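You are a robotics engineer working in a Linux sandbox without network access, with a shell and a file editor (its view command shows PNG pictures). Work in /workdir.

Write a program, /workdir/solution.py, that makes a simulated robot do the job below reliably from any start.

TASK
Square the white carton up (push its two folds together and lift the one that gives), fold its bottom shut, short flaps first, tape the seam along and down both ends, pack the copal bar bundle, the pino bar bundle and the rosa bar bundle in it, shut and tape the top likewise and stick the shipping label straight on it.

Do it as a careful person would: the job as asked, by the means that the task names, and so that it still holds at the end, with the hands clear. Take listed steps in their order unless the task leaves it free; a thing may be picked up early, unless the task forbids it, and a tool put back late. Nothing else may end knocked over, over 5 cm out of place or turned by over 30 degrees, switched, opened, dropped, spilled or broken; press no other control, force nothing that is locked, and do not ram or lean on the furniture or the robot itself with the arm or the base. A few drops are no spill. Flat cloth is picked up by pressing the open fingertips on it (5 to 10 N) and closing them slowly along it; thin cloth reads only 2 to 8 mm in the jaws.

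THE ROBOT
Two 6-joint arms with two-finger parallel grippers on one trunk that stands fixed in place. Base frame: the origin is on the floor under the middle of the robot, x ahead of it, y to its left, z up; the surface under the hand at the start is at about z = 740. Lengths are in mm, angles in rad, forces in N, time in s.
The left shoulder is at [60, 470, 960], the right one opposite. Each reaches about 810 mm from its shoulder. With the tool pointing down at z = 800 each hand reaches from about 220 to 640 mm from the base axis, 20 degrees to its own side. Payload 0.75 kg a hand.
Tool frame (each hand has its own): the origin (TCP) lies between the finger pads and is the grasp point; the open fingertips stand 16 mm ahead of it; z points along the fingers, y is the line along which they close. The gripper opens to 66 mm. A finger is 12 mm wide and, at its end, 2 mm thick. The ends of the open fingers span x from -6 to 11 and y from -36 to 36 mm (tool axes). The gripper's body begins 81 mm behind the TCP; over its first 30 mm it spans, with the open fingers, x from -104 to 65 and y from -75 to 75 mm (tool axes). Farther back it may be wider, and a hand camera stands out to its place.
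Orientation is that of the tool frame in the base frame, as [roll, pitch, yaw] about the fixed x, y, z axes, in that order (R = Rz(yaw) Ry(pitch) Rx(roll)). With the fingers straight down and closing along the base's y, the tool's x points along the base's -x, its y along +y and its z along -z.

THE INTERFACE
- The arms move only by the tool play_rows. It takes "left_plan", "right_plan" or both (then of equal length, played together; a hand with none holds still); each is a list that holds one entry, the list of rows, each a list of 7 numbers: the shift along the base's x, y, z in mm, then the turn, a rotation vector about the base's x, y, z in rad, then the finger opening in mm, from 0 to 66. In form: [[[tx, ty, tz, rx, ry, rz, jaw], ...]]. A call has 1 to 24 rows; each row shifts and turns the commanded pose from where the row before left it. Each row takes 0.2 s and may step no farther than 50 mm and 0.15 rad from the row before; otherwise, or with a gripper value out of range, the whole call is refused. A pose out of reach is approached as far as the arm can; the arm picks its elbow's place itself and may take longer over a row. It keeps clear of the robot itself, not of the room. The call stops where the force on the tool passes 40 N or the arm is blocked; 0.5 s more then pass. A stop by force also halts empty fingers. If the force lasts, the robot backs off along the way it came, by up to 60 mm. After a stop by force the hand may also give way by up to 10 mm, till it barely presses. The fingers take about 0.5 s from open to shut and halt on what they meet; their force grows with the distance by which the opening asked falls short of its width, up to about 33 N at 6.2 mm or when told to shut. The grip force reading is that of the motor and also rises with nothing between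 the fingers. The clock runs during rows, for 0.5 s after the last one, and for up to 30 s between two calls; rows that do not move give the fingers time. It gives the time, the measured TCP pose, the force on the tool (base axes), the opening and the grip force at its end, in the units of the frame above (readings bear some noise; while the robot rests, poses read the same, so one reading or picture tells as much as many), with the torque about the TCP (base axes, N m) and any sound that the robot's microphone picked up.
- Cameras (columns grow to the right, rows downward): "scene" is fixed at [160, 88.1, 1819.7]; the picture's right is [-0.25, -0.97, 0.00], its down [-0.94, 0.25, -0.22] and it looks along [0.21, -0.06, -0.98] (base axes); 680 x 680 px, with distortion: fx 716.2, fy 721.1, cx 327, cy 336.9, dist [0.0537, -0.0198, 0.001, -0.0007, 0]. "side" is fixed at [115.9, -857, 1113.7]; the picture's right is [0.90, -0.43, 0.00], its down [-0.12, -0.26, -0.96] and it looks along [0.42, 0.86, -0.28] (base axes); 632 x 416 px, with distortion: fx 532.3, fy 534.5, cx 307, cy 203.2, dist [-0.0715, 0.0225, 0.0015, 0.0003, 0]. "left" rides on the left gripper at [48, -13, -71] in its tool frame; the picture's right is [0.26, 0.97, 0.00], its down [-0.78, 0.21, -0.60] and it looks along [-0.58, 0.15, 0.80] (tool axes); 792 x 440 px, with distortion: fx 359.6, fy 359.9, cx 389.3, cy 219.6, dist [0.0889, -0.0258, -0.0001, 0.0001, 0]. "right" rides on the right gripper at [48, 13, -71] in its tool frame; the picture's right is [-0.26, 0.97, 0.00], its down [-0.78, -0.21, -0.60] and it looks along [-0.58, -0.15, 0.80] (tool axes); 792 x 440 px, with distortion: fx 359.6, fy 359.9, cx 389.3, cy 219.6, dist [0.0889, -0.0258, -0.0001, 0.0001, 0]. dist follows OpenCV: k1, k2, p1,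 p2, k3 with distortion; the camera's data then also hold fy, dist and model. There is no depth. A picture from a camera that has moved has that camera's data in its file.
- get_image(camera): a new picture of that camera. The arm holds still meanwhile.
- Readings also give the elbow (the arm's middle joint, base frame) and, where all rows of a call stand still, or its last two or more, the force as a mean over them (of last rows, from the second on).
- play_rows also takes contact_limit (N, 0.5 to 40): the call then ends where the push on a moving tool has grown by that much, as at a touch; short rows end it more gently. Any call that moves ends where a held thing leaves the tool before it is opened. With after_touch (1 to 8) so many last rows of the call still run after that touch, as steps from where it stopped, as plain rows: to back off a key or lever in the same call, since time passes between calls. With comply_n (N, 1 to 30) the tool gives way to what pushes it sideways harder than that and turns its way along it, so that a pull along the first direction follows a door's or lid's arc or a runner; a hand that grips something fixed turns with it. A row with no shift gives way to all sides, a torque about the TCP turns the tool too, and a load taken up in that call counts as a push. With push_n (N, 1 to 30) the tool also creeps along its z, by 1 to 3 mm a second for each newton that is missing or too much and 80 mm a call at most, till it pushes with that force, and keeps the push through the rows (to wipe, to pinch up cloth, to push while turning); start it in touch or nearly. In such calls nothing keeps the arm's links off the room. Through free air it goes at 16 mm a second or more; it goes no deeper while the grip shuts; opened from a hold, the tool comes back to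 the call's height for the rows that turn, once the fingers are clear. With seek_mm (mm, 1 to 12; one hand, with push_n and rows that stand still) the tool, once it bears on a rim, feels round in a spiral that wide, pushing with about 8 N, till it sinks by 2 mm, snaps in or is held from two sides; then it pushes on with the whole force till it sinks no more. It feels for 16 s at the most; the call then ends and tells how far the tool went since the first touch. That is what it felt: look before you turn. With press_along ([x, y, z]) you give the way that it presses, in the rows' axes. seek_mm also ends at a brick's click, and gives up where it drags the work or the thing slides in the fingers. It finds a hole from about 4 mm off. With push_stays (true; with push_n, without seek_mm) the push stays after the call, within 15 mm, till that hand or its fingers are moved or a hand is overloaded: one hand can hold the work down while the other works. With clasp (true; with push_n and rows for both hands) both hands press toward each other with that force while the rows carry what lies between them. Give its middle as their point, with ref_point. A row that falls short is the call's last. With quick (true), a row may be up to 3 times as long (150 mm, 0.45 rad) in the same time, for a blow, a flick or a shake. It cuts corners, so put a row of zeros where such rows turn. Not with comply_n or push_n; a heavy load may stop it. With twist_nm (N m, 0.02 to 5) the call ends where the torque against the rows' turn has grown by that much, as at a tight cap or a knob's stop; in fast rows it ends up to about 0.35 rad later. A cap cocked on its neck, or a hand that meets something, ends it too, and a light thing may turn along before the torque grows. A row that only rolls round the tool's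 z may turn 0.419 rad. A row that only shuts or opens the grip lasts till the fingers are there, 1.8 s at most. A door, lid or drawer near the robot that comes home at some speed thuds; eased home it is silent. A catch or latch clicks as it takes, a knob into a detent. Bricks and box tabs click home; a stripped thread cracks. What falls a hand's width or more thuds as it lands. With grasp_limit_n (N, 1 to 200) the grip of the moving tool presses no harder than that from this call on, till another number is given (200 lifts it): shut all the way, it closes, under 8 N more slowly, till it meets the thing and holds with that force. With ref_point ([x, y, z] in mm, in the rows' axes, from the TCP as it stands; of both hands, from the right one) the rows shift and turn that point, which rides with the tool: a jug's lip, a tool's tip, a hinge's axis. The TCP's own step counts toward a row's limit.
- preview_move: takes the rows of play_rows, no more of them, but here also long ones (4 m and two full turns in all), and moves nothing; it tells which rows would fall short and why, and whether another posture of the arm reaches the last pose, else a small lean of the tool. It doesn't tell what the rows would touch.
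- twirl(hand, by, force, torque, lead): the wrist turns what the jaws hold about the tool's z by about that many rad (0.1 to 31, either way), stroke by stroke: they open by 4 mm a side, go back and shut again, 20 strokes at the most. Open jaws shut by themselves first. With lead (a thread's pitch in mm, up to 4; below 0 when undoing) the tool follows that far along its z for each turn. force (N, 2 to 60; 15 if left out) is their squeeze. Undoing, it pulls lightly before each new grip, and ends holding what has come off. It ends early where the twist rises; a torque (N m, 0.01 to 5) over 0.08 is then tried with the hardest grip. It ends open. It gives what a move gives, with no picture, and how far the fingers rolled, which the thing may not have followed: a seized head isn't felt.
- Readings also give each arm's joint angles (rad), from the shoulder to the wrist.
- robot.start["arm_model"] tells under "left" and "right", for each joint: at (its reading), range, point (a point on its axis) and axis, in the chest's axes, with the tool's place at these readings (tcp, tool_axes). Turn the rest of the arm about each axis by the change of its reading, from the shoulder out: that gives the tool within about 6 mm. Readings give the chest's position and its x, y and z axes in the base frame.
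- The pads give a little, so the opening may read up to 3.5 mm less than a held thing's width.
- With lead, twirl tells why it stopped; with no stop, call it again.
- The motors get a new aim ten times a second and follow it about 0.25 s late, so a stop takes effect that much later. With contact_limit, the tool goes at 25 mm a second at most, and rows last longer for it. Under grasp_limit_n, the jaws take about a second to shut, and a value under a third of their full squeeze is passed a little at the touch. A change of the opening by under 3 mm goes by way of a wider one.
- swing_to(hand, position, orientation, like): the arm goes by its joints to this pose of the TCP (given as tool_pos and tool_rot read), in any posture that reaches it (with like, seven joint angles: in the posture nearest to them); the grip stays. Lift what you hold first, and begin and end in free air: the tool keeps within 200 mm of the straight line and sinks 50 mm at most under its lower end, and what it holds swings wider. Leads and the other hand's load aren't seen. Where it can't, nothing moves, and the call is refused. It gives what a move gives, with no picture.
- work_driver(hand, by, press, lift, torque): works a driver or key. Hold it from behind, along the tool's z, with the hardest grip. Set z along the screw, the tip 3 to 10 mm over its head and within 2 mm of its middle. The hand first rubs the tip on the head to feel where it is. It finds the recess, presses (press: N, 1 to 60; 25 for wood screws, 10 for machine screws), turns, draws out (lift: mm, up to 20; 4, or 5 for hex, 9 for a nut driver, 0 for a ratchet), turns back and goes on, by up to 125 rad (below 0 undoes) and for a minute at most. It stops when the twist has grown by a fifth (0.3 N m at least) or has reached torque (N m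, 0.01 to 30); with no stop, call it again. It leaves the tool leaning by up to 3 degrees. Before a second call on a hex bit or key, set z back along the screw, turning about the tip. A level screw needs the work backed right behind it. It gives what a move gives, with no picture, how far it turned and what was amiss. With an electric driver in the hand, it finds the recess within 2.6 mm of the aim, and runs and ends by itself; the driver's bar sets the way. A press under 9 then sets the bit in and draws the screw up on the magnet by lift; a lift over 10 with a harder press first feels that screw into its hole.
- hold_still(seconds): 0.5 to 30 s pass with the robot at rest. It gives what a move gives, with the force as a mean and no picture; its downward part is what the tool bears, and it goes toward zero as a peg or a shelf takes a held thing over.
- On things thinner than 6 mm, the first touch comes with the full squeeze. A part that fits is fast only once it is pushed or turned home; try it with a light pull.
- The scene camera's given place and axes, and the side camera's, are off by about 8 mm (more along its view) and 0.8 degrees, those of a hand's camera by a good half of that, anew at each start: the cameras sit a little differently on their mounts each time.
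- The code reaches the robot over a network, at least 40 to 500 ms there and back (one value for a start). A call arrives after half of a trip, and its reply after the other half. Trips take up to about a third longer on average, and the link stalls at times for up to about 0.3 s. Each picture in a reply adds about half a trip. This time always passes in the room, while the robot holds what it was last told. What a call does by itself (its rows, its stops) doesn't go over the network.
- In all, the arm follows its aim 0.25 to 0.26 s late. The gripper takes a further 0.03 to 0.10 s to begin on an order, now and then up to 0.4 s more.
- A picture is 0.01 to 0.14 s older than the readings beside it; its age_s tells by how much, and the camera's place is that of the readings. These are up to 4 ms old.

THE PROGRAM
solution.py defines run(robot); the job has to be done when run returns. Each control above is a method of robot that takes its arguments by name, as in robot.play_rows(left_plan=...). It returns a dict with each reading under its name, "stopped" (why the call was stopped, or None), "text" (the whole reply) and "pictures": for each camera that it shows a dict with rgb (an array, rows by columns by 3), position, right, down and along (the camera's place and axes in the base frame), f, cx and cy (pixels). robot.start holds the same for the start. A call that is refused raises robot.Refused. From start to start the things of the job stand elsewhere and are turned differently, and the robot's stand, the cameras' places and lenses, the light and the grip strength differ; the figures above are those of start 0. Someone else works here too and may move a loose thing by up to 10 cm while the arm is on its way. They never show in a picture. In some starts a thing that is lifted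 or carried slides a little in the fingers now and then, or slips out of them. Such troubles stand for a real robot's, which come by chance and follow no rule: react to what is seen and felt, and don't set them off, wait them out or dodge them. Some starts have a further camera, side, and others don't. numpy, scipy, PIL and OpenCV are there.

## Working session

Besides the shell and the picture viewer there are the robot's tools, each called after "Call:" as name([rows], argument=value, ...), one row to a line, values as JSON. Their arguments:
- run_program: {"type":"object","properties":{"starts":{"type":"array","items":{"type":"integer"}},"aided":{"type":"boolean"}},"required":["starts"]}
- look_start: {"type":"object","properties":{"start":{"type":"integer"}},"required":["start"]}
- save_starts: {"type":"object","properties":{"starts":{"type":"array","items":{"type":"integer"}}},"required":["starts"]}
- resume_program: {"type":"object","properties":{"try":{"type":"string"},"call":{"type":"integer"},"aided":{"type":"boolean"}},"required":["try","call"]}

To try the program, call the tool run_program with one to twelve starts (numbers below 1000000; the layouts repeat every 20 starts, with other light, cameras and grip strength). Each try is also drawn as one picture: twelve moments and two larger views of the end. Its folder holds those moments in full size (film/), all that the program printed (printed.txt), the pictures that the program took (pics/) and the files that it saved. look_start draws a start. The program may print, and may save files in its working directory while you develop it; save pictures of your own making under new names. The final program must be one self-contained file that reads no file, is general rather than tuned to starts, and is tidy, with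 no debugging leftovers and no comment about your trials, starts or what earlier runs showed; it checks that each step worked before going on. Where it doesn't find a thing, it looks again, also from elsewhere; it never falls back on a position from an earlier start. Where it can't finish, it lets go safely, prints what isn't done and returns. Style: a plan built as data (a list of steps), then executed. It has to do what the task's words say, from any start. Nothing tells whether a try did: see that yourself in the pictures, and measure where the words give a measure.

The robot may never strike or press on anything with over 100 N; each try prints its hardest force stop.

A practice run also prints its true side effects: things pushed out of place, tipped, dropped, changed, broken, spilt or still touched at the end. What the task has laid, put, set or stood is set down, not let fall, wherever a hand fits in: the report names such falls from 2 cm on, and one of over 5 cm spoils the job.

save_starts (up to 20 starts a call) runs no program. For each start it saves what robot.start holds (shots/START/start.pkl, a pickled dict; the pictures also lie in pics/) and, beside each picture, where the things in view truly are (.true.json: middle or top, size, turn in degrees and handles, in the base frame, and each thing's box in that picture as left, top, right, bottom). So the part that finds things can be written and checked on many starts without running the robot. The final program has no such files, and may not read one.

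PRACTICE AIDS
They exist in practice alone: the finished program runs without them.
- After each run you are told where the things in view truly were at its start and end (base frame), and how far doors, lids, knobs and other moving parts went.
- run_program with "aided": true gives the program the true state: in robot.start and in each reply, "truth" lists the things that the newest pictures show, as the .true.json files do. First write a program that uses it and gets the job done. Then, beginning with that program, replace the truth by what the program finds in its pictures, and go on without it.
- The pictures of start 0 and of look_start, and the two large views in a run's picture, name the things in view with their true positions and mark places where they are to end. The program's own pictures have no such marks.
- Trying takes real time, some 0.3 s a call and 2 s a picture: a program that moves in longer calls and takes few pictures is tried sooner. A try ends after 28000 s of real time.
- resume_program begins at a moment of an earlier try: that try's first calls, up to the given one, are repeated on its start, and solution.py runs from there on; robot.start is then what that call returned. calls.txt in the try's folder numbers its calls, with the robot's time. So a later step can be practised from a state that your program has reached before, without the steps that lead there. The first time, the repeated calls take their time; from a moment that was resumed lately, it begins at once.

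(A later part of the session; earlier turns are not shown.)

```bash
cd /workdir/dev; cat src/00_head.py src/05_shapes.py src/30_rig.py
```

```text
"""Erect, pack, seal and label a folding carton with two arms.

Lengths are in mm and poses are (position, rotation matrix) in the base frame.
The job is the list of steps PLAN at the end of the file; run() executes it.
"""
import collections
import copy
import functools
import itertools

import cv2
import numpy as np
from scipy import ndimage
from scipy.spatial.transform import Rotation

X, Y, Z = np.eye(3)
TABLE = 740.0


class Trouble(Exception):
    """A step did not have its effect."""


# ---------------------------------------------------------------- geometry

def vec(*a):
    return np.array(a[0] if len(a) == 1 else a, float)


def norm(v):
    return np.sqrt(np.einsum("...i,...i", v, v))


def largest(v):
    return functools.reduce(np.maximum, v.T).T


def unit(v):
    return vec(v) / norm(v)[..., None]


def sin(deg):
    return np.sin(np.radians(deg))


def cos(deg):
    return np.cos(np.radians(deg))


def heading(deg):
    return vec(cos(deg), sin(deg), 0)


def yaw_of(v):
    return float(np.degrees(np.arctan2(v[1], v[0])))


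def wrap(deg, period=360):
    return (deg + period / 2) % period - period / 2


def spin(rotvec):
    return cv2.Rodrigues(vec(rotvec))[0]


def rotvec(R):
    return Rotation.from_matrix(R).as_rotvec()


def turn(axis, deg):
    return spin(unit(axis) * np.radians(deg))


def frame(z, x):
    """The rotation with this z axis whose x axis lies nearest to x."""
    z = unit(z)
    x = unit(vec(x) - z * (z @ x))
    return np.stack([x, np.cross(z, x), z], 1)


def level(yaw):
    return about_z(np.radians(yaw))


def leaning(toward, tilt, x):
    """A tool that points down, tilted toward a level direction."""
    return frame(toward * sin(tilt) - Z * cos(tilt), x)


def fractions(count):
    return np.arange(1, count + 1) / count


def stride(a, b):
    """How far two poses lie apart, with a turn counted by the way that the wrist goes."""
    return max(norm(b[0] - a[0]), 220 * norm(rotvec(b[1] @ a[1].T)))


def changed(thing, **values):
    thing = copy.copy(thing)
    vars(thing).update(values)
    return thing


def about_y(a):
    c, s, o = np.cos(a), np.sin(a), 0 * a
    return vec([c, o, -s], [o, o + 1, o], [s, o, c]).T


def about_z(a):
    c, s, o = np.cos(a), np.sin(a), 0 * a
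    return vec([c, s, o], [-s, c, o], [o, o, o + 1]).T


class Block:
    """A cuboid: its middle, its half sizes, the colours that it shows and its axes."""

    def __init__(self, p, half, paints="", R=np.eye(3)):
        self.p, self.half, self.paints, self.R = vec(p), vec(half), paints, R

    def moved(self, p, R):
        return type(self)(p + R @ self.p, self.half, self.paints, R @ self.R)

    def excess(self, local):
        return np.abs(local) - self.half

    def distance(self, points):
        d = self.excess((points - self.p) @ self.R)
        return norm(np.maximum(d, 0)) + np.minimum(largest(d), 0)

    def points(self, step=1000):
        """A grid of points that fills the block; at the least, its corners."""
        lines = [np.linspace(-h, h, int(2 * h / step) + 2) if h > 2 else 0 for h in self.half]
        return self.p + np.stack(np.meshgrid(*lines), -1).reshape(-1, 3) @ self.R.T

    def depth(self, eye, rays):
        """How far each ray from the eye goes till it meets the block."""
        start, rays = (eye - self.p) @ self.R, rays @ self.R + 1e-9
        a, b = (-self.half - start) / rays, (self.half - start) / rays
        near, far = largest(np.minimum(a, b)), -largest(-np.maximum(a, b))
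        return np.where((near < far) & (near > 0), near, np.inf)

    def outline(self, eye, step=9):
        """Points on the outline, each with its direction; all in the block's own axes."""
        found = []
        for i, j, k in (0, 1, 2), (1, 2, 0), (2, 0, 1):
            for a, b in itertools.product((1, -1), repeat=2):
                if (a * eye[j] > self.half[j]) != (b * eye[k] > self.half[k]):
                    for t in spaced(self.half[i], step):
                        row = [0] * 6
                        row[i], row[j], row[k], row[3 + i] = t, a * self.half[j], b * self.half[k], 1
                        found.append(row)
        return found


class Drum(Block):
    """A cylinder about its z axis."""

    def excess(self, local):
        return np.stack([norm(local[..., :2]), np.abs(local[..., 2])], -1) - self.half[1:]

    def outline(self, eye, step=7):
        found, (radius, half) = [], self.half[1:]
        for side in 1, -1:
            for out in map(heading, spaced(180, np.degrees(step / radius))):
                if (out @ eye > radius) != (side * eye[2] > half):
                    found.append([*(out * radius + Z * side * half), -out[1], out[0], 0])
            out = heading(yaw_of(eye) + side * np.degrees(np.arccos(min(radius / norm(eye[:2]), 1))))
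            if norm(eye[:2]) > radius:
                found += [[*(out * radius + Z * t), *Z] for t in spaced(half, step)]
        return found


def spaced(half, step):
    return np.linspace(-half, half, int(2 * half / step) + 2)[1:-1]


# ---------------------------------------------------------------- the robot

NO_PUSH = np.zeros(3)
CALL_ROWS = 24


class Way:
    """A waypoint of one hand: the TCP at p, or the fingertips at tip, or a shift by.

    Turn and jaw stay as they are if left out; the push ends unless it is given again.
    The hand goes there in a straight line, or with hop by any route through free air.
    leaves is a thing that the hand acts on, as it is meant to be by then.
    """

    def __init__(self, p=None, R=None, jaw=None, tip=None, by=None, push=NO_PUSH,
                 rows=1, speed=150, hop=False, leaves=None):
        self.p, self.R, self.jaw, self.tip, self.by, self.push = p, R, jaw, tip, by, push
        self.rows, self.speed, self.hop, self.leaves = rows, speed, hop, leaves

    def after(self, p, R, jaw, push=NO_PUSH):
        R = R if self.R is None else self.R
        if self.p is not None:
            p = self.p
        if self.tip is not None:
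            p = self.tip - TIP * R[:, 2]
        if self.by is not None:
            p = p + self.by
        return p, R, jaw if self.jaw is None else self.jaw, push if self.push is None else self.push


def stay(rows=1, jaw=None, leaves=None):
    return Way(jaw=jaw, push=None, rows=rows, speed=np.inf, leaves=leaves)


class Rig:
    """The robot, moved and read in true coordinates, and what it knows of the bench."""

    def __init__(self, robot):
        self.robot = robot
        self.left, self.right = self.arms = Arm("left", 1), Arm("right", -1)
        self.fixed_cameras = [c for c in ("scene", "side") if c in robot.start["pictures"]]
        self.camera_errors, self.whites = {}, {}
        self.origin = np.zeros(3)   # where the origin of the robot's readings lies
        self.album = []             # the views taken for the calibration
        self.things = {}
        self.bare = None            # which cells of BENCH_GRID were bare bench at first
        self.take(robot.start)
        self.rest_here()

    @property
    def carton(self):
        return self.things["carton"]

    @property
    def bench_front(self):
        return BENCH_GRID[np.argmax(self.bare.sum(1) > 60), 0, 0]

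    def is_bare(self, points):
        cells = np.rint((points - BENCH_GRID[0, 0]) / CELL).astype(int)[:, :2]
        return self.bare[tuple(np.clip(cells, 0, vec(self.bare.shape) - 1).astype(int).T)].mean() > 0.95

    def other(self, arm):
        return self.right if arm is self.left else self.left

    def note(self, thing):
        self.things[thing.name] = thing
        return thing

    def supposing(self, thing):
        return changed(self, things={**self.things, thing.name: thing})

    def blocks(self, *but):
        """All that stands on the bench, but for the named things."""
        return [block for name, thing in self.things.items() if name not in but for block in thing.blocks()]

    def shift_origin(self, shift):
        self.origin = self.origin + shift
        for arm in self.arms:
            arm.shoulder = arm.shoulder + shift
            arm.aim, arm.goal = ((p + shift, R) for p, R in (arm.aim, arm.goal))

    def take(self, reply):
        for arm in self.arms:
            R = Rotation.from_euler("xyz", reply[arm.name + "_tool_rot"]).as_matrix()
            arm.read = arm.ik(self.origin + reply[arm.name + "_tool_pos"], R)
            arm.width = reply[arm.name + "_gripper_width"]
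            arm.force = vec(reply[arm.name + "_wrist_force"])

    def rest_here(self):
        self.unsure = {arm.name for arm in self.arms}
        for arm in self.arms:
            arm.aim, arm.goal, arm.push = arm.fk(arm.read), arm.pose, NO_PUSH

    def call(self, control, **arguments):
        try:
            reply = getattr(self.robot, control)(**arguments)
        except self.robot.Refused as refusal:
            self.rest_here()
            raise Trouble(f"a move was refused ({refusal})") from refusal
        self.take(reply)
        if reply.get("stopped") or any("out of reach" in key for key in reply):
            self.rest_here()
            raise Trouble(f"a move was cut short ({reply['stopped'] or 'out of reach'})")

    def look(self, camera):
        picture = self.robot.get_image(camera=camera)["pictures"][camera]
        view = View(camera, picture, self.arms, self.origin).correct(self.camera_errors.get(camera, np.zeros(6)))
        return view.develop(self.whites[camera]) if self.whites else view

    def glance(self, *arms):
        """New pictures from the fixed cameras and from these hands."""
        self.call("hold_still", seconds=0.5)
        return [self.look(camera) for camera in (*self.fixed_cameras, *(arm.name for arm in arms))]

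    def swing(self, arm, p, R):
        """Go to a pose by an absolute command, which also makes the aim known."""
        arm.aim = arm.aim_for(p, R, NO_PUSH)
        self.call("swing_to", hand=arm.name, position=(arm.aim[0] - self.origin).tolist(),
                  orientation=Rotation.from_matrix(arm.aim[1]).as_euler("xyz").tolist(),
                  like=np.insert(arm.ik(*arm.aim), 2, 0).tolist())
        self.unsure.discard(arm.name)

    def play(self, paths, **options):
        """Follow {arm: [(p, R, jaw, push), ...]}, one entry a row."""
        for arm, path in paths.items():
            if min(arm.slack(*station[:2]) for station in path) < min(-4, arm.slack(*arm.goal) - 1):
                raise Trouble(f"the {arm.name} hand cannot reach there")
        rows = []
        for stations in zip(*paths.values()):
            steps = []
            for arm, (p, R, jaw, push) in zip(paths, stations):
                old, arm.aim, arm.jaw = arm.aim, arm.aim_for(p, R, push), jaw
                steps.append(np.r_[arm.aim[0] - old[0], rotvec(arm.aim[1] @ old[1].T), jaw])
            steps = vec(steps)
            parts = int(max(norm(steps[:, :3]).max() / 49, norm(steps[:, 3:6]).max() / 0.148)) + 1
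            steps[:, :6] /= parts
            rows += [steps] * parts
        for first in range(0, len(rows), CALL_ROWS):
            plans = {arm.name + "_plan": [vec(rows[first:first + CALL_ROWS])[:, k].tolist()]
                     for k, arm in enumerate(paths)}
            self.call("play_rows", **plans, **options)

    def follow(self, legs, **options):
        """Move through [{arm: Way}, ...] in straight lines."""
        paths = {arm: [(*arm.goal, arm.jaw, arm.push)] for arm in legs[0]}
        for leg in legs:
            ends = [(paths[arm][-1], way.after(*paths[arm][-1])) for arm, way in leg.items()]
            count = max(max(way.rows, int(np.ceil(stride(a, b) / (0.2 * way.speed) - 1e-6)))
                        for way, (a, b) in zip(leg.values(), ends))
            for path, (a, b) in zip(paths.values(), ends):
                path += [(a[0] + t * (b[0] - a[0]), spin(t * rotvec(b[1] @ a[1].T)) @ a[1],
                          b[2], a[3] + t * (b[3] - a[3])) for t in fractions(count)]
        self.play({arm: path[1:] for arm, path in paths.items()}, **options)

    def travel(self, leg):
        """Move to {arm: Way} through free air, by the plainest route that keeps clear."""
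        routes, cargo = {}, {}
        for arm, way in leg.items():
            p, R, jaw, _ = way.after(*arm.goal, arm.jaw)
            routes[arm] = detours(arm, p, R, jaw, 250 if way.leaves else 500)
            if way.leaves:
                cargo[arm] = (way.leaves.points(30) - p) @ R
        blocks = self.blocks(*(way.leaves.name for way in leg.values() if way.leaves))

        def timed(waiting, *picks):
            moves = {arm: routes[arm][pick] for arm, pick in zip(routes, picks)}
            if waiting:
                moves[waiting] = [stay()] * len(moves[self.other(waiting)]) + moves[waiting]
            return moves

        def margin(option, _):
            moves = timed(*option)
            return passage({arm: [stay()] + moves.get(arm, []) for arm in self.arms}, blocks, cargo)

        orders = (None, *leg) if len(leg) > 1 else (None,)
        options = mixes(orders, *(range(len(route)) for route in routes.values()))
        self.go(timed(*choose("move the hands", margin, options)))
        for arm in leg:
            if arm.name in self.unsure or norm(arm.pose[0] - arm.goal[0]) > 9:
                self.swing(arm, *arm.goal)

    def go(self, *phases, **options):
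        """Move through phases of the form {arm: [Way, ...]}, the hands in step."""
        for phase in phases:
            legs = [dict(zip(phase, ways)) for ways in itertools.zip_longest(*phase.values(), fillvalue=stay())]
            for hops, some in itertools.groupby(legs, lambda leg: any(way.hop for way in leg.values())):
                some = list(some)
                if hops:
                    for leg in some:
                        self.travel({arm: way for arm, way in leg.items() if way.hop})
                else:
                    self.follow(some, **options)
                self.things.update({way.leaves.name: way.leaves for leg in some for way in leg.values() if way.leaves})

    def park(self, *arms):
        arms = [arm for arm in arms if norm(arm.goal[0] - parked(arm)[0]) > 20]
        self.go({arm: [Way(*parked(arm), hop=True)] for arm in arms})

    def trim(self, arm, height):
        """Bring the fingertips as near to a height as the joints' friction lets them come."""
        for _ in range(4):
            if abs(height - arm.tip[2]) > 0.7:
                self.go({arm: [Way(by=0.7 * (height - arm.tip[2]) * Z)]})

    def feel_down(self):
        """Lower the hands bit by bit till they rest on the bench; give their tips' heights over it."""
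        free = {arm: arm.force[2] for arm in self.arms}
        for _ in range(7):
            self.go({arm: [Way(by=-1.5 * Z)] for arm in free})
            free = {arm: min(force, arm.force[2]) for arm, force in free.items() if arm.force[2] < force + 4.5}
        return {arm: np.clip(arm.tip[2] - TABLE, -4, 3) for arm in self.arms}
```

```bash
cd /workdir/dev; cat src/35_room.py src/60_carton.py
```

```text
# ---------------------------------------------------------------- room to move

DOWN = frame(-Z, -X)
STAND = Block((-115, 0, 733), (300, 700, 100))
FINGER_BALLS = vec((2, 0, 9, 6), (3, 4, -8, 8), (6, 8, -28, 11), (9, 11, -50, 14), (10, 14, -72, 17))
HAND_BALLS = vec(*((0, y, -96, 15) for y in (-60, -35, 35, 60)),
                 *((x, y, -96, 15) for x in (-20, 20) for y in (-25, 0, 25)),
                 (48, 13, -83, 17), (48, -13, -83, 17), (-52, 0, -118, 22), (-84, 0, -108, 24),
                 (0, 0, -130, 32), (0, 0, -165, 28), (0, 0, -200, 32))
FOREARM_BALLS = 7
AMPLE = 10   # mm of room beyond which no better variant is sought


def parked(arm):
    return vec(320, 500 * arm.side, 1060), DOWN


def poses(arm, route, count=0):
    """Positions, rotations and jaws along a list of ways, kept up for at least count entries."""
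    states = [(*arm.goal, arm.jaw, NO_PUSH)]
    for way in route + [stay()] * (count - len(route)):
        states.append(way.after(*states[-1]))
    return [vec(column) for column in zip(*states[1:])][:3]


def balls(arm, p, R, jaw, cargo=None):
    """Spheres (x, y, z, radius) for the forearm, hand, fingers and cargo in each of the poses."""
    finger = FINGER_BALLS + np.outer(jaw, [0, 0.5, 0, 0])[:, None]
    parts = [np.tile(HAND_BALLS, (len(p), 1, 1)), finger, finger * [1, -1, 1, 1]]
    if cargo is not None:
        parts.append(np.tile(np.insert(cargo, 3, 5, axis=1), (len(p), 1, 1)))
    hand = np.concatenate(parts, 1)
    hand[..., :3] = p[:, None] + hand[..., :3] @ R.transpose(0, 2, 1)
    q = arm.ik(p, R)
    elbow = arm.shoulder + about_z(-arm.side * q[:, 0]) @ about_y(q[:, 1]) @ UPPER_ARM
    fore = np.linspace(elbow, p - HAND * R[..., 2], FOREARM_BALLS, endpoint=False, axis=1)
    return np.concatenate([np.insert(fore, 3, 30, axis=2), hand], 1)


def whole_arm(arm, read, jaw):
    """Spheres that cover all of an arm at those readings, with no gaps between them."""
    joints, _, (p, R) = arm.chain(read + arm.offsets)
    body = balls(arm, p[None], R[None], [jaw])[0]
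    fingers = [np.linspace([*(p + R @ (2, side * (jaw / 2 + 1), 11)), 6.5],
                           [*(p + R @ (0, side * (jaw / 2 + 20), -70)), 24], 16) for side in (1, -1)]
    limbs = [np.linspace([*a, 45], [*b, 45], 9) for a, b in zip((joints[0] - 130 * Z, *joints[1:3]), joints[1:4])]
    return np.concatenate([body[FOREARM_BALLS:FOREARM_BALLS + len(HAND_BALLS)], *fingers, *limbs])


def clearance(thing, blocks):
    """The gap between a thing and the nearest of the blocks, if that is less than 60 mm."""
    points = thing.points()
    size = norm(points - thing.p).max() + 60
    return min([60] + [block.distance(points).min() for block in blocks if block.distance(thing.p) < size])


def margins(ways, blocks=(), touched=(), cargo=None):
    """Yield the margins, in mm, by which {arm: [Way, ...]} stay in reach and clear of things.

    Fingers and cargo, but no other part, may meet the bench and the blocks that are touched.
    """
    count, bodies = max(map(len, ways.values())), []
    for arm, route in ways.items():
        p, R, jaw = poses(arm, route, count)
        yield arm.slack(p, R)
        q = arm.ik(p, R)
        leaps = np.abs(np.diff(q, axis=0, prepend=q[:1]))
        leaps[[i for i, way in enumerate(route) if way.hop]] = 0
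        yield 60 * (1.6 - leaps)
        bodies.append(balls(arm, p, R, jaw, (cargo or {}).get(arm)))
    for body in bodies:
        bare = body[:, :FOREARM_BALLS + len(HAND_BALLS)]
        yield 4 * (bare[..., 2] - bare[..., 3] - TABLE)   # heights are known best
        for some, part in ((STAND, *blocks), body), (touched, bare):
            for block in some:
                yield block.distance(part[..., :3]) - part[..., 3]
    for a, b in itertools.combinations(bodies, 2):
        yield norm(a[:, :, None, :3] - b[:, None, :, :3]) - a[:, :, None, 3] - b[:, None, :, 3] - 6


def passage(ways, blocks, cargo):
    """The least margin of a move, where a tight place at its very start or end is no fault."""
    steps = np.max([norm(np.diff(poses(arm, route, max(map(len, ways.values())))[0], axis=0))
                    for arm, route in ways.items()], 0)
    gone = np.r_[0, np.cumsum(steps + 5)]
    near_start, near_end = np.clip(1.5 - gone / 60, 0, 1), np.clip(1.5 - (gone[-1] - gone) / 60, 0, 1)
    least = np.inf
    for margin in margins(ways, blocks, cargo=cargo):
        m = margin.reshape(len(gone), -1).min(1)
        excuse = np.maximum(np.maximum(near_start, m == m[0]) * max(12 - m[0], 0),
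                            np.maximum(near_end, m == m[-1]) * max(12 - m[-1], 0))
        least = min(least, (m + excuse).min())
    return least


def within_reach(arm, p, R):
    """The pose, or one near it that the arm can take."""
    stretch = p - HAND * R[:, 2] - arm.shoulder
    q = arm.ik(p - unit(stretch) * max(norm(stretch) - REACH + 14, 0), R) - arm.offsets
    return arm.fk(np.clip(q, JOINT_MIN + 0.045, JOINT_MAX - 0.045) + arm.offsets)


def detours(arm, p, R, jaw, speed):
    """Routes of a free hand to a pose, turning its joints evenly, the plainest first."""
    def lifted(p, R, up, back=0):
        return within_reach(arm, p + Z * up + unit((parked(arm)[0] - p) * [1, 1, 0] + 1e-3) * back, R)

    def through(*vias):
        route, stops = [], (arm.goal, *vias, (p, R))
        for a, b in zip(stops, stops[1:]):
            qa, qb = arm.ik(*a), arm.ik(*b)
            count = int(norm((qb - qa) * [1.3, 1.3, 1, 0.8, 1, 0.8]) / 0.13) + 1
            for t in fractions(count):
                here = arm.fk(qa + t * (qb - qa))
                sag = a[0][2] + t * (b[0][2] - a[0][2]) - here[0][2]
                route.append(Way(*(lifted(*here, sag) if sag > 2 else here), jaw, speed=speed))
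        return route

    here = arm.goal
    return [through(), through(lifted(*here, 70), lifted(p, R, 50)),
            through(lifted(*here, 160), lifted(p, R, 130)),
            through(lifted(*here, 50), lifted(*here, 110, 130), lifted(p, R, 110, 130), lifted(p, R, 50)),
            through(lifted(*here, 90), lifted(*here, 150, 90), parked(arm), lifted(p, R, 150, 90), lifted(p, R, 70))]


def best(margin, options, enough=-np.inf):
    """The first of the options with ample room, or else the one with the most, and that room.

    margin(option, enough) may cut its work short once it knows that it gives less than enough.
    """
    found, most = None, -np.inf
    for option in options:
        room = margin(option, max(most, enough))
        if room > most:
            found, most = option, room
        if most >= AMPLE:
            break
    return found, most


def least(rooms, enough):
    found = np.inf
    for room in rooms:
        found = min(found, np.min(room))
        if found <= enough:
            break
    return found


def choose(what, margin, options):
    option, room = best(margin, options)
    if room < -3:
        raise Trouble(f"there is no room to {what}")
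    return option


def mixes(*choices):
    """All combinations of the choices, those of early entries first."""
    picks = sorted(itertools.product(*(range(len(c)) for c in choices)), key=sum)
    return [tuple(c[i] for c, i in zip(choices, pick)) for pick in picks]


class Motion:
    """One thing to do with the hands, in variants.

    Put before a function that yields its phases, whose last arguments are picked from the choices.
    """

    def __init__(self, purpose, *choices, touches=()):
        self.purpose, self.options, self.touches = purpose, mixes(*choices), touches

    def __call__(self, phases):
        self.phases = phases
        return self

    def rooms(self, rig, *arguments):
        ways = {}
        for phase in self.phases(rig, *arguments):
            done = max(map(len, ways.values()), default=0)
            for arm, route in phase.items():
                before = ways.get(arm, route[:1] * done)
                ways[arm] = before + [stay()] * (done - len(before)) + route
        states = dict.fromkeys(way.leaves for route in ways.values() for way in route if way.leaves)
        moved = {thing.name for thing in states}
        blocks = rig.blocks(*moved, *self.touches)
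        yield from margins(ways, blocks, [b for name in self.touches for b in rig.things[name].firm_blocks()])
        for name in moved:
            excuse = max(AMPLE - clearance(rig.things[name], blocks + [STAND]), 0)
            yield from (clearance(thing, blocks + [STAND]) + excuse for thing in states if thing.name == name)

    def margin(self, rig, *arguments):
        return lambda option, enough: least(self.rooms(rig, *arguments, *option), enough)

    def room(self, rig, *arguments, enough=-np.inf):
        return best(self.margin(rig, *arguments), self.options, enough)[1]

    def variant(self, rig, *arguments):
        return choose(self.purpose, self.margin(rig, *arguments), self.options)

    def plan(self, rig, *arguments):
        return list(self.phases(rig, *arguments, *self.variant(rig, *arguments)))


# ---------------------------------------------------------------- steps: handling the carton

@Motion("drag the flat carton", (25, 38, 47), (25, 10, 38), (0, 45, -45, 85, -85), (190, 130))
def dragging(rig, place, arms, left_tilt, right_tilt, across, along):
    def at(arm, carton, up=0, **way):
        foot, u, n = carton.axes
        spot = u * WIDTH / 2 if len(arms) == 1 else u * (-90 if arm is rig.left else along) + n * across
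        tip = foot + spot + Z * (FLOOR + 1 + up)
        return Way(tip=tip, R=leaning(arm.toward(tip), left_tilt if arm is rig.left else right_tilt, -Z), **way)

    start, path = rig.carton, rig.carton.sliding(place)
    yield {arm: [at(arm, start, 90, jaw=0, hop=True)] for arm in arms}
    yield {arm: [at(arm, start, 8), at(arm, start, push=-10 * Z, rows=3),
                 *(at(arm, carton, push=-10 * Z, speed=60, leaves=carton) for carton in path), stay(),
                 at(arm, path[-1], 10, rows=2), at(arm, path[-1], 90)] for arm in arms}


def by_flap(start, path, turned, shift, tilt, sense):
    """One hand's routes over an upper flap, onto it, and with it along a path; turned tells which flap."""
    def at(carton, up=0, **way):
        point, normal = carton.on_flap(heading(carton.yaw + turned), bent, 46)
        along = unit(np.cross(Z, normal))
        return Way(tip=point + along * shift + Z * up, R=leaning(along, tilt, along * sense), **way)

    bent = np.clip(start.fold(heading(start.yaw + turned)), -15, 15)
    return ([at(start, 70, jaw=44, hop=True)], [at(start, speed=80), stay(), stay(3, jaw=0)],
            [*(at(carton, 7, speed=100, leaves=carton) for carton in (start, *path)),
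             at(path[-1], rows=2), stay(3, jaw=30), at(path[-1], 50, speed=100)])


@Motion("carry the carton by a long flap", (0, 20, -20, 35, -35), (1, -1))
def taking_over(rig, place, tilt, sense):
    for route in by_flap(rig.carton, rig.carton.sliding(place), -90, -60, tilt, sense):
        yield {rig.left: route}


@Motion("carry the carton by its short flaps", (35, 45, 20), (0, 20, 35, -20), (1, -1), (1, -1))
def carrying(rig, place, left_tilt, right_tilt, left_sense, right_sense):
    start, skew = rig.carton, np.clip(rig.carton.opened - 90, -22, 22)
    path = changed(start, opened=90).sliding(place)
    path += [changed(start, opened=90 - skew).placed(*place)] * int(abs(skew)) + path[-1:]
    for routes in zip(by_flap(start, path, 180, -20, left_tilt, left_sense),
                      by_flap(start, path, 0, -20, right_tilt, right_sense)):
        yield dict(zip(rig.arms, routes))


@Motion("slide the carton", (33, 40), (43, 35, 25))
def clasping(rig, place, left_tilt, right_tilt):
    def route(arm, tilt, sense, edge, jaw):
        inward = u * arm.side
        R = leaning(inward, tilt, Z * sense)

        def at(carton, gap, force=0, up=0, **way):
            grip = start.grip(foot + Z * (start.rim - 60) - inward * (END + CARD / 2 + gap) - R[:, 0] * edge, R)
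            return carton.gripped(grip, Z * up, jaw=jaw, push=carton.axes[1] * arm.side * force, **way)

        return [at(start, 35, up=85, hop=True), at(start, 10), at(start, 0, 10, speed=15), stay(),
                *(at(carton, 0, 10, 3, speed=80, leaves=carton) for carton in path),
                at(path[-1], 12, speed=40), at(path[-1], 45, up=100)]

    start, (foot, u, _), path = rig.carton, rig.carton.axes, rig.carton.sliding(place)
    yield {rig.left: route(rig.left, left_tilt, -1, -6, 0), rig.right: route(rig.right, right_tilt, 1, 11, 50)}


# As the carton opens: the angle, the right hand's push along and down, the left hand's, and the speed.
OPENING = ((5, 36, 0, 36, 6, 15), (10, 38, -2, 38, 6, 14), (20, 24, -2, 24, 5, 40), (32, 13, -2, 13, 5, 40),
           (45, 10, 0, 10, 4, 50), (60, 8, 2, 8, 4, 50), (72, 7, 8, 6, 4, 50), (85, 6, 20, 2, 4, 50))
OVERFOLD = (98, 3, 18), (110, 1, 15), (122, 0, 12), (134, 0, 11)


@Motion("square the carton", (33, 40, 26), (25, 20, 30), (-15, 10))
def squaring(rig, left_tilt, right_tilt, across):
    carton, (left, right), (foot, u, n) = rig.carton, rig.arms, rig.carton.axes
    stop = foot + n * across - u * (LENGTH / 2 + 2)
    hinge = foot + n * across + u * (LENGTH / 2 + 2) + 2 * Z

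    def fold(angle):
        return hinge + WIDTH * (u * cos(angle) + Z * sin(angle))

    def lifting(angle, along, down, speed=50):
        return Way(tip=fold(angle), push=-u * along - Z * down, speed=speed, leaves=changed(carton, opened=angle))

    def opening(stages):
        return {left: [stay(), *(Way(push=u * along - Z * down) for *_, along, down, _ in stages)],
                right: [stay(), *(lifting(*stage[:3], stage[5]) for stage in stages)]}

    start, stages = fold(carton.opened), [stage for stage in OPENING if stage[0] > carton.opened] or OPENING[-1:]
    yield {left: [Way(tip=stop - 12 * u + 90 * Z, R=leaning(u, left_tilt, -n), jaw=0, hop=True)],
           right: [Way(tip=start + 14 * u + 90 * Z, R=leaning(-u, right_tilt, -n), jaw=0, hop=True)]}
    yield {left: [Way(tip=stop - 12 * u + 16 * Z), Way(by=-12 * Z, rows=3)],
           right: [Way(tip=start + 14 * u + 10 * Z), Way(by=-12 * Z)]}
    yield {left: [Way(tip=stop - 12 * u), Way(tip=stop + 2 * u, speed=15), stay()],
           right: [Way(tip=start + 14 * u, speed=15), Way(tip=start - 2 * u), stay()]}
    squeeze = u * stages[0][1]
    yield {left: [Way(push=squeeze / 5 - 6 * Z), Way(push=squeeze - 6 * Z, rows=4)],
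           right: [Way(push=-squeeze / 5), Way(push=-squeeze)]}
    yield opening(stages[:-4])
    yield opening(stages[-4:])
    yield {left: [Way(by=35 * Z - 12 * u), Way(by=130 * Z - 110 * u)]}
    yield {right: [*(lifting(*stage) for stage in OVERFOLD), stay(42),
                   lifting(120, 0, 8), lifting(105, 0, 5), lifting(97, 0, 0),
                   Way(by=8 * u + 25 * Z, speed=60, leaves=changed(carton, opened=88))]}


def square_up(rig):
    """Push the folds together, lift the one that gives, and overfold so that the carton stays square."""
    if rig.carton.opened < 80:
        down, touch, squeeze, begin, *rest = approach(rig, "carton", squaring)
        carton, (left, right) = rig.carton, rig.arms
        rig.go(down)
        floors = rig.feel_down() if carton.opened < 6 else dict.fromkeys(rig.arms, 0)
        rig.go({arm: [changed(way, by=Z * floors[arm]) for way in touch[arm][:2]] for arm in rig.arms})
        rig.trim(right, touch[right][1].tip[2] + floors[right])
        touching = {arm: [Way(*arm.goal, speed=50)] for arm in rig.arms}
        rig.go(squeeze, begin)
        if norm(left.tip - right.tip) > LENGTH + WIDTH - 6:
            rig.go(touching)
            rig.note(carton)
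            raise Trouble("the fold does not give")
        rig.go(*rest)
        locate(rig, "carton")
    check(rig.carton.opened > 80, "the carton is not square")


@Motion("tuck a flap in", (45, 52), (35, 20, 50), (40, 48), (-1, 1))
def tucking(rig, left_tilt, swivel, right_tilt, sense):
    def route(arm, across, depth, R):
        inward, edge = u * arm.side, 11 if R[2, 0] > 0 else -6
        tip = foot + n * across + 62 * Z - inward * (END + CARD / 2) - R[:, 0] * edge
        return [Way(tip=tip - 35 * inward + 70 * Z, R=R, jaw=0, hop=True), Way(tip=tip - 14 * inward),
                Way(tip=tip, speed=40), Way(tip=tip + depth * inward, push=2 * inward, speed=30), stay(5),
                Way(tip=tip - 14 * inward, speed=60), Way(tip=tip - 45 * inward + 90 * Z)]

    foot, u, n = rig.carton.axes
    yield {rig.left: route(rig.left, SHORT_CREASE + 45, 19, leaning(level(swivel) @ u, left_tilt, -Z)),
           rig.right: route(rig.right, SHORT_CREASE - 10, 0, leaning(level(-30) @ -u, right_tilt, Z * sense))}


def brace_top_flaps(rig):
    """Tuck a short top flap a little way in between the long ones, which the carton is going to stand on."""
    rig.go(*tucking.plan(rig))
    rig.note(changed(rig.carton, flaps=vec((0, 0, 0, 0), (0, 0, 0, 9))))
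    locate(rig, "carton")


@Motion("stand the carton up", (35, 28, 42), (0, -15, 15, -30, 30), (0, 25, -25), (0, -30, 30))
def upending(rig, place, slant, swivel, ahead, aside):
    start = changed(rig.carton, opened=max(rig.carton.opened, 80))
    grip = start.parts[5].p + (0, -9.5, -4), frame(vec(0, sin(slant), -cos(slant)), -Y)
    shift = place + (ahead, aside, swivel - 180) - start.place
    path = [start.rolled(*(start.p[:2] + t * shift[:2]), t * shift[2], -90 * t, 1 + 14 * t) for t in fractions(10)]
    before, after = (carton.R @ grip[1][:, 2] for carton in (start, path[-1]))
    yield {rig.right: [start.gripped(grip, 70 * Z - 75 * before, jaw=36, hop=True)]}
    yield {rig.right: [start.gripped(grip, -75 * before), start.gripped(grip, speed=90), stay(), stay(3, jaw=0),
                       *(carton.brought(grip) for carton in path), path[-1].shifted(-13 * Z).brought(grip, rows=2),
                       stay(3, jaw=30), path[-1].gripped(grip, 10 * Z - 60 * after), Way(by=50 * Z)]}


def stand_up(rig):
    """Take the squared carton by a short bottom flap and stand it on its top flaps."""
    if not rig.carton.stands:
        rig.park(rig.left)
        place = TAPING.best_place(rig.supposing(rig.carton.rolled(0, 0, 180, -90)))
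        rig.go(*approach(rig, "carton", upending, place))
        locate(rig, "carton")
    check(rig.carton.stands and rig.carton.upper == BOTTOM, "the carton does not stand bottom up")


@Motion("turn the carton over", (0, -15, 15, -30), (26, 32), (-1, 1))
def turning(rig, swivel, slope, side):
    start, (left, right), (foot, u, n) = rig.carton, rig.arms, rig.carton.axes
    lid = foot + side * 46 * n + Z * (start.rim + 7)   # beside the tape

    def grip(dip=0):
        return start.grip(foot + 86 * u + side * SIDE * n + 20 * Z, leaning(-u, 90 - slope + dip, -Z))

    path = {t: start.rolled(*start.p[:2], swivel * t, 180 * side * t, 2 + 4 * t) for t in fractions(20)}
    end = path[1].shifted(-6 * Z)
    yield {left: [Way(tip=lid + 30 * Z, R=leaning(heading(-70), 35, -Z), jaw=0, hop=True)],
           right: [start.gripped(grip(), 50 * u + 80 * Z, jaw=26, hop=True), start.gripped(grip(), 50 * u + 40 * Z)]}
    yield {left: [Way(tip=lid + 2 * Z), Way(tip=lid - 2 * Z, push=-20 * Z, rows=3)],
           right: [start.gripped(grip(), 45 * u), stay(), start.gripped(grip(), 25 * u, speed=30),
                   start.gripped(grip(), push=-4 * u, speed=30), stay(), stay(3, jaw=0)]}
    yield {left: [Way(by=30 * Z), Way(by=80 * Z + 160 * Y)]}
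    yield {right: [*(carton.brought(grip(75 * max(t - 0.8, 0))) for t, carton in path.items()), end.brought(grip(15))]}
    yield {right: [stay(3, jaw=16), Way(by=30 * Z + 8 * u, speed=80),
                   Way(by=70 * Z + 10 * u, R=end.gripped(grip(35)).R, speed=80)]}


def turn_over(rig):
    """Roll the carton over by a top flap; the left hand takes it over before the right lets go."""
    if rig.carton.upper == BOTTOM:
        *roll, let_go = approach(rig, "carton", turning)
        rig.go(*roll)
        take, carry = approach(rig, "carton", taking_over, PACKING.best_place(rig), free=[rig.left])
        rig.go(take, let_go, {rig.right: [Way(by=60 * Z - 50 * rig.right.toward(rig.right.tip))]}, carry)
        locate(rig, "carton")
    check(rig.carton.stands and rig.carton.upper == TOP, "the carton does not stand top up")
```

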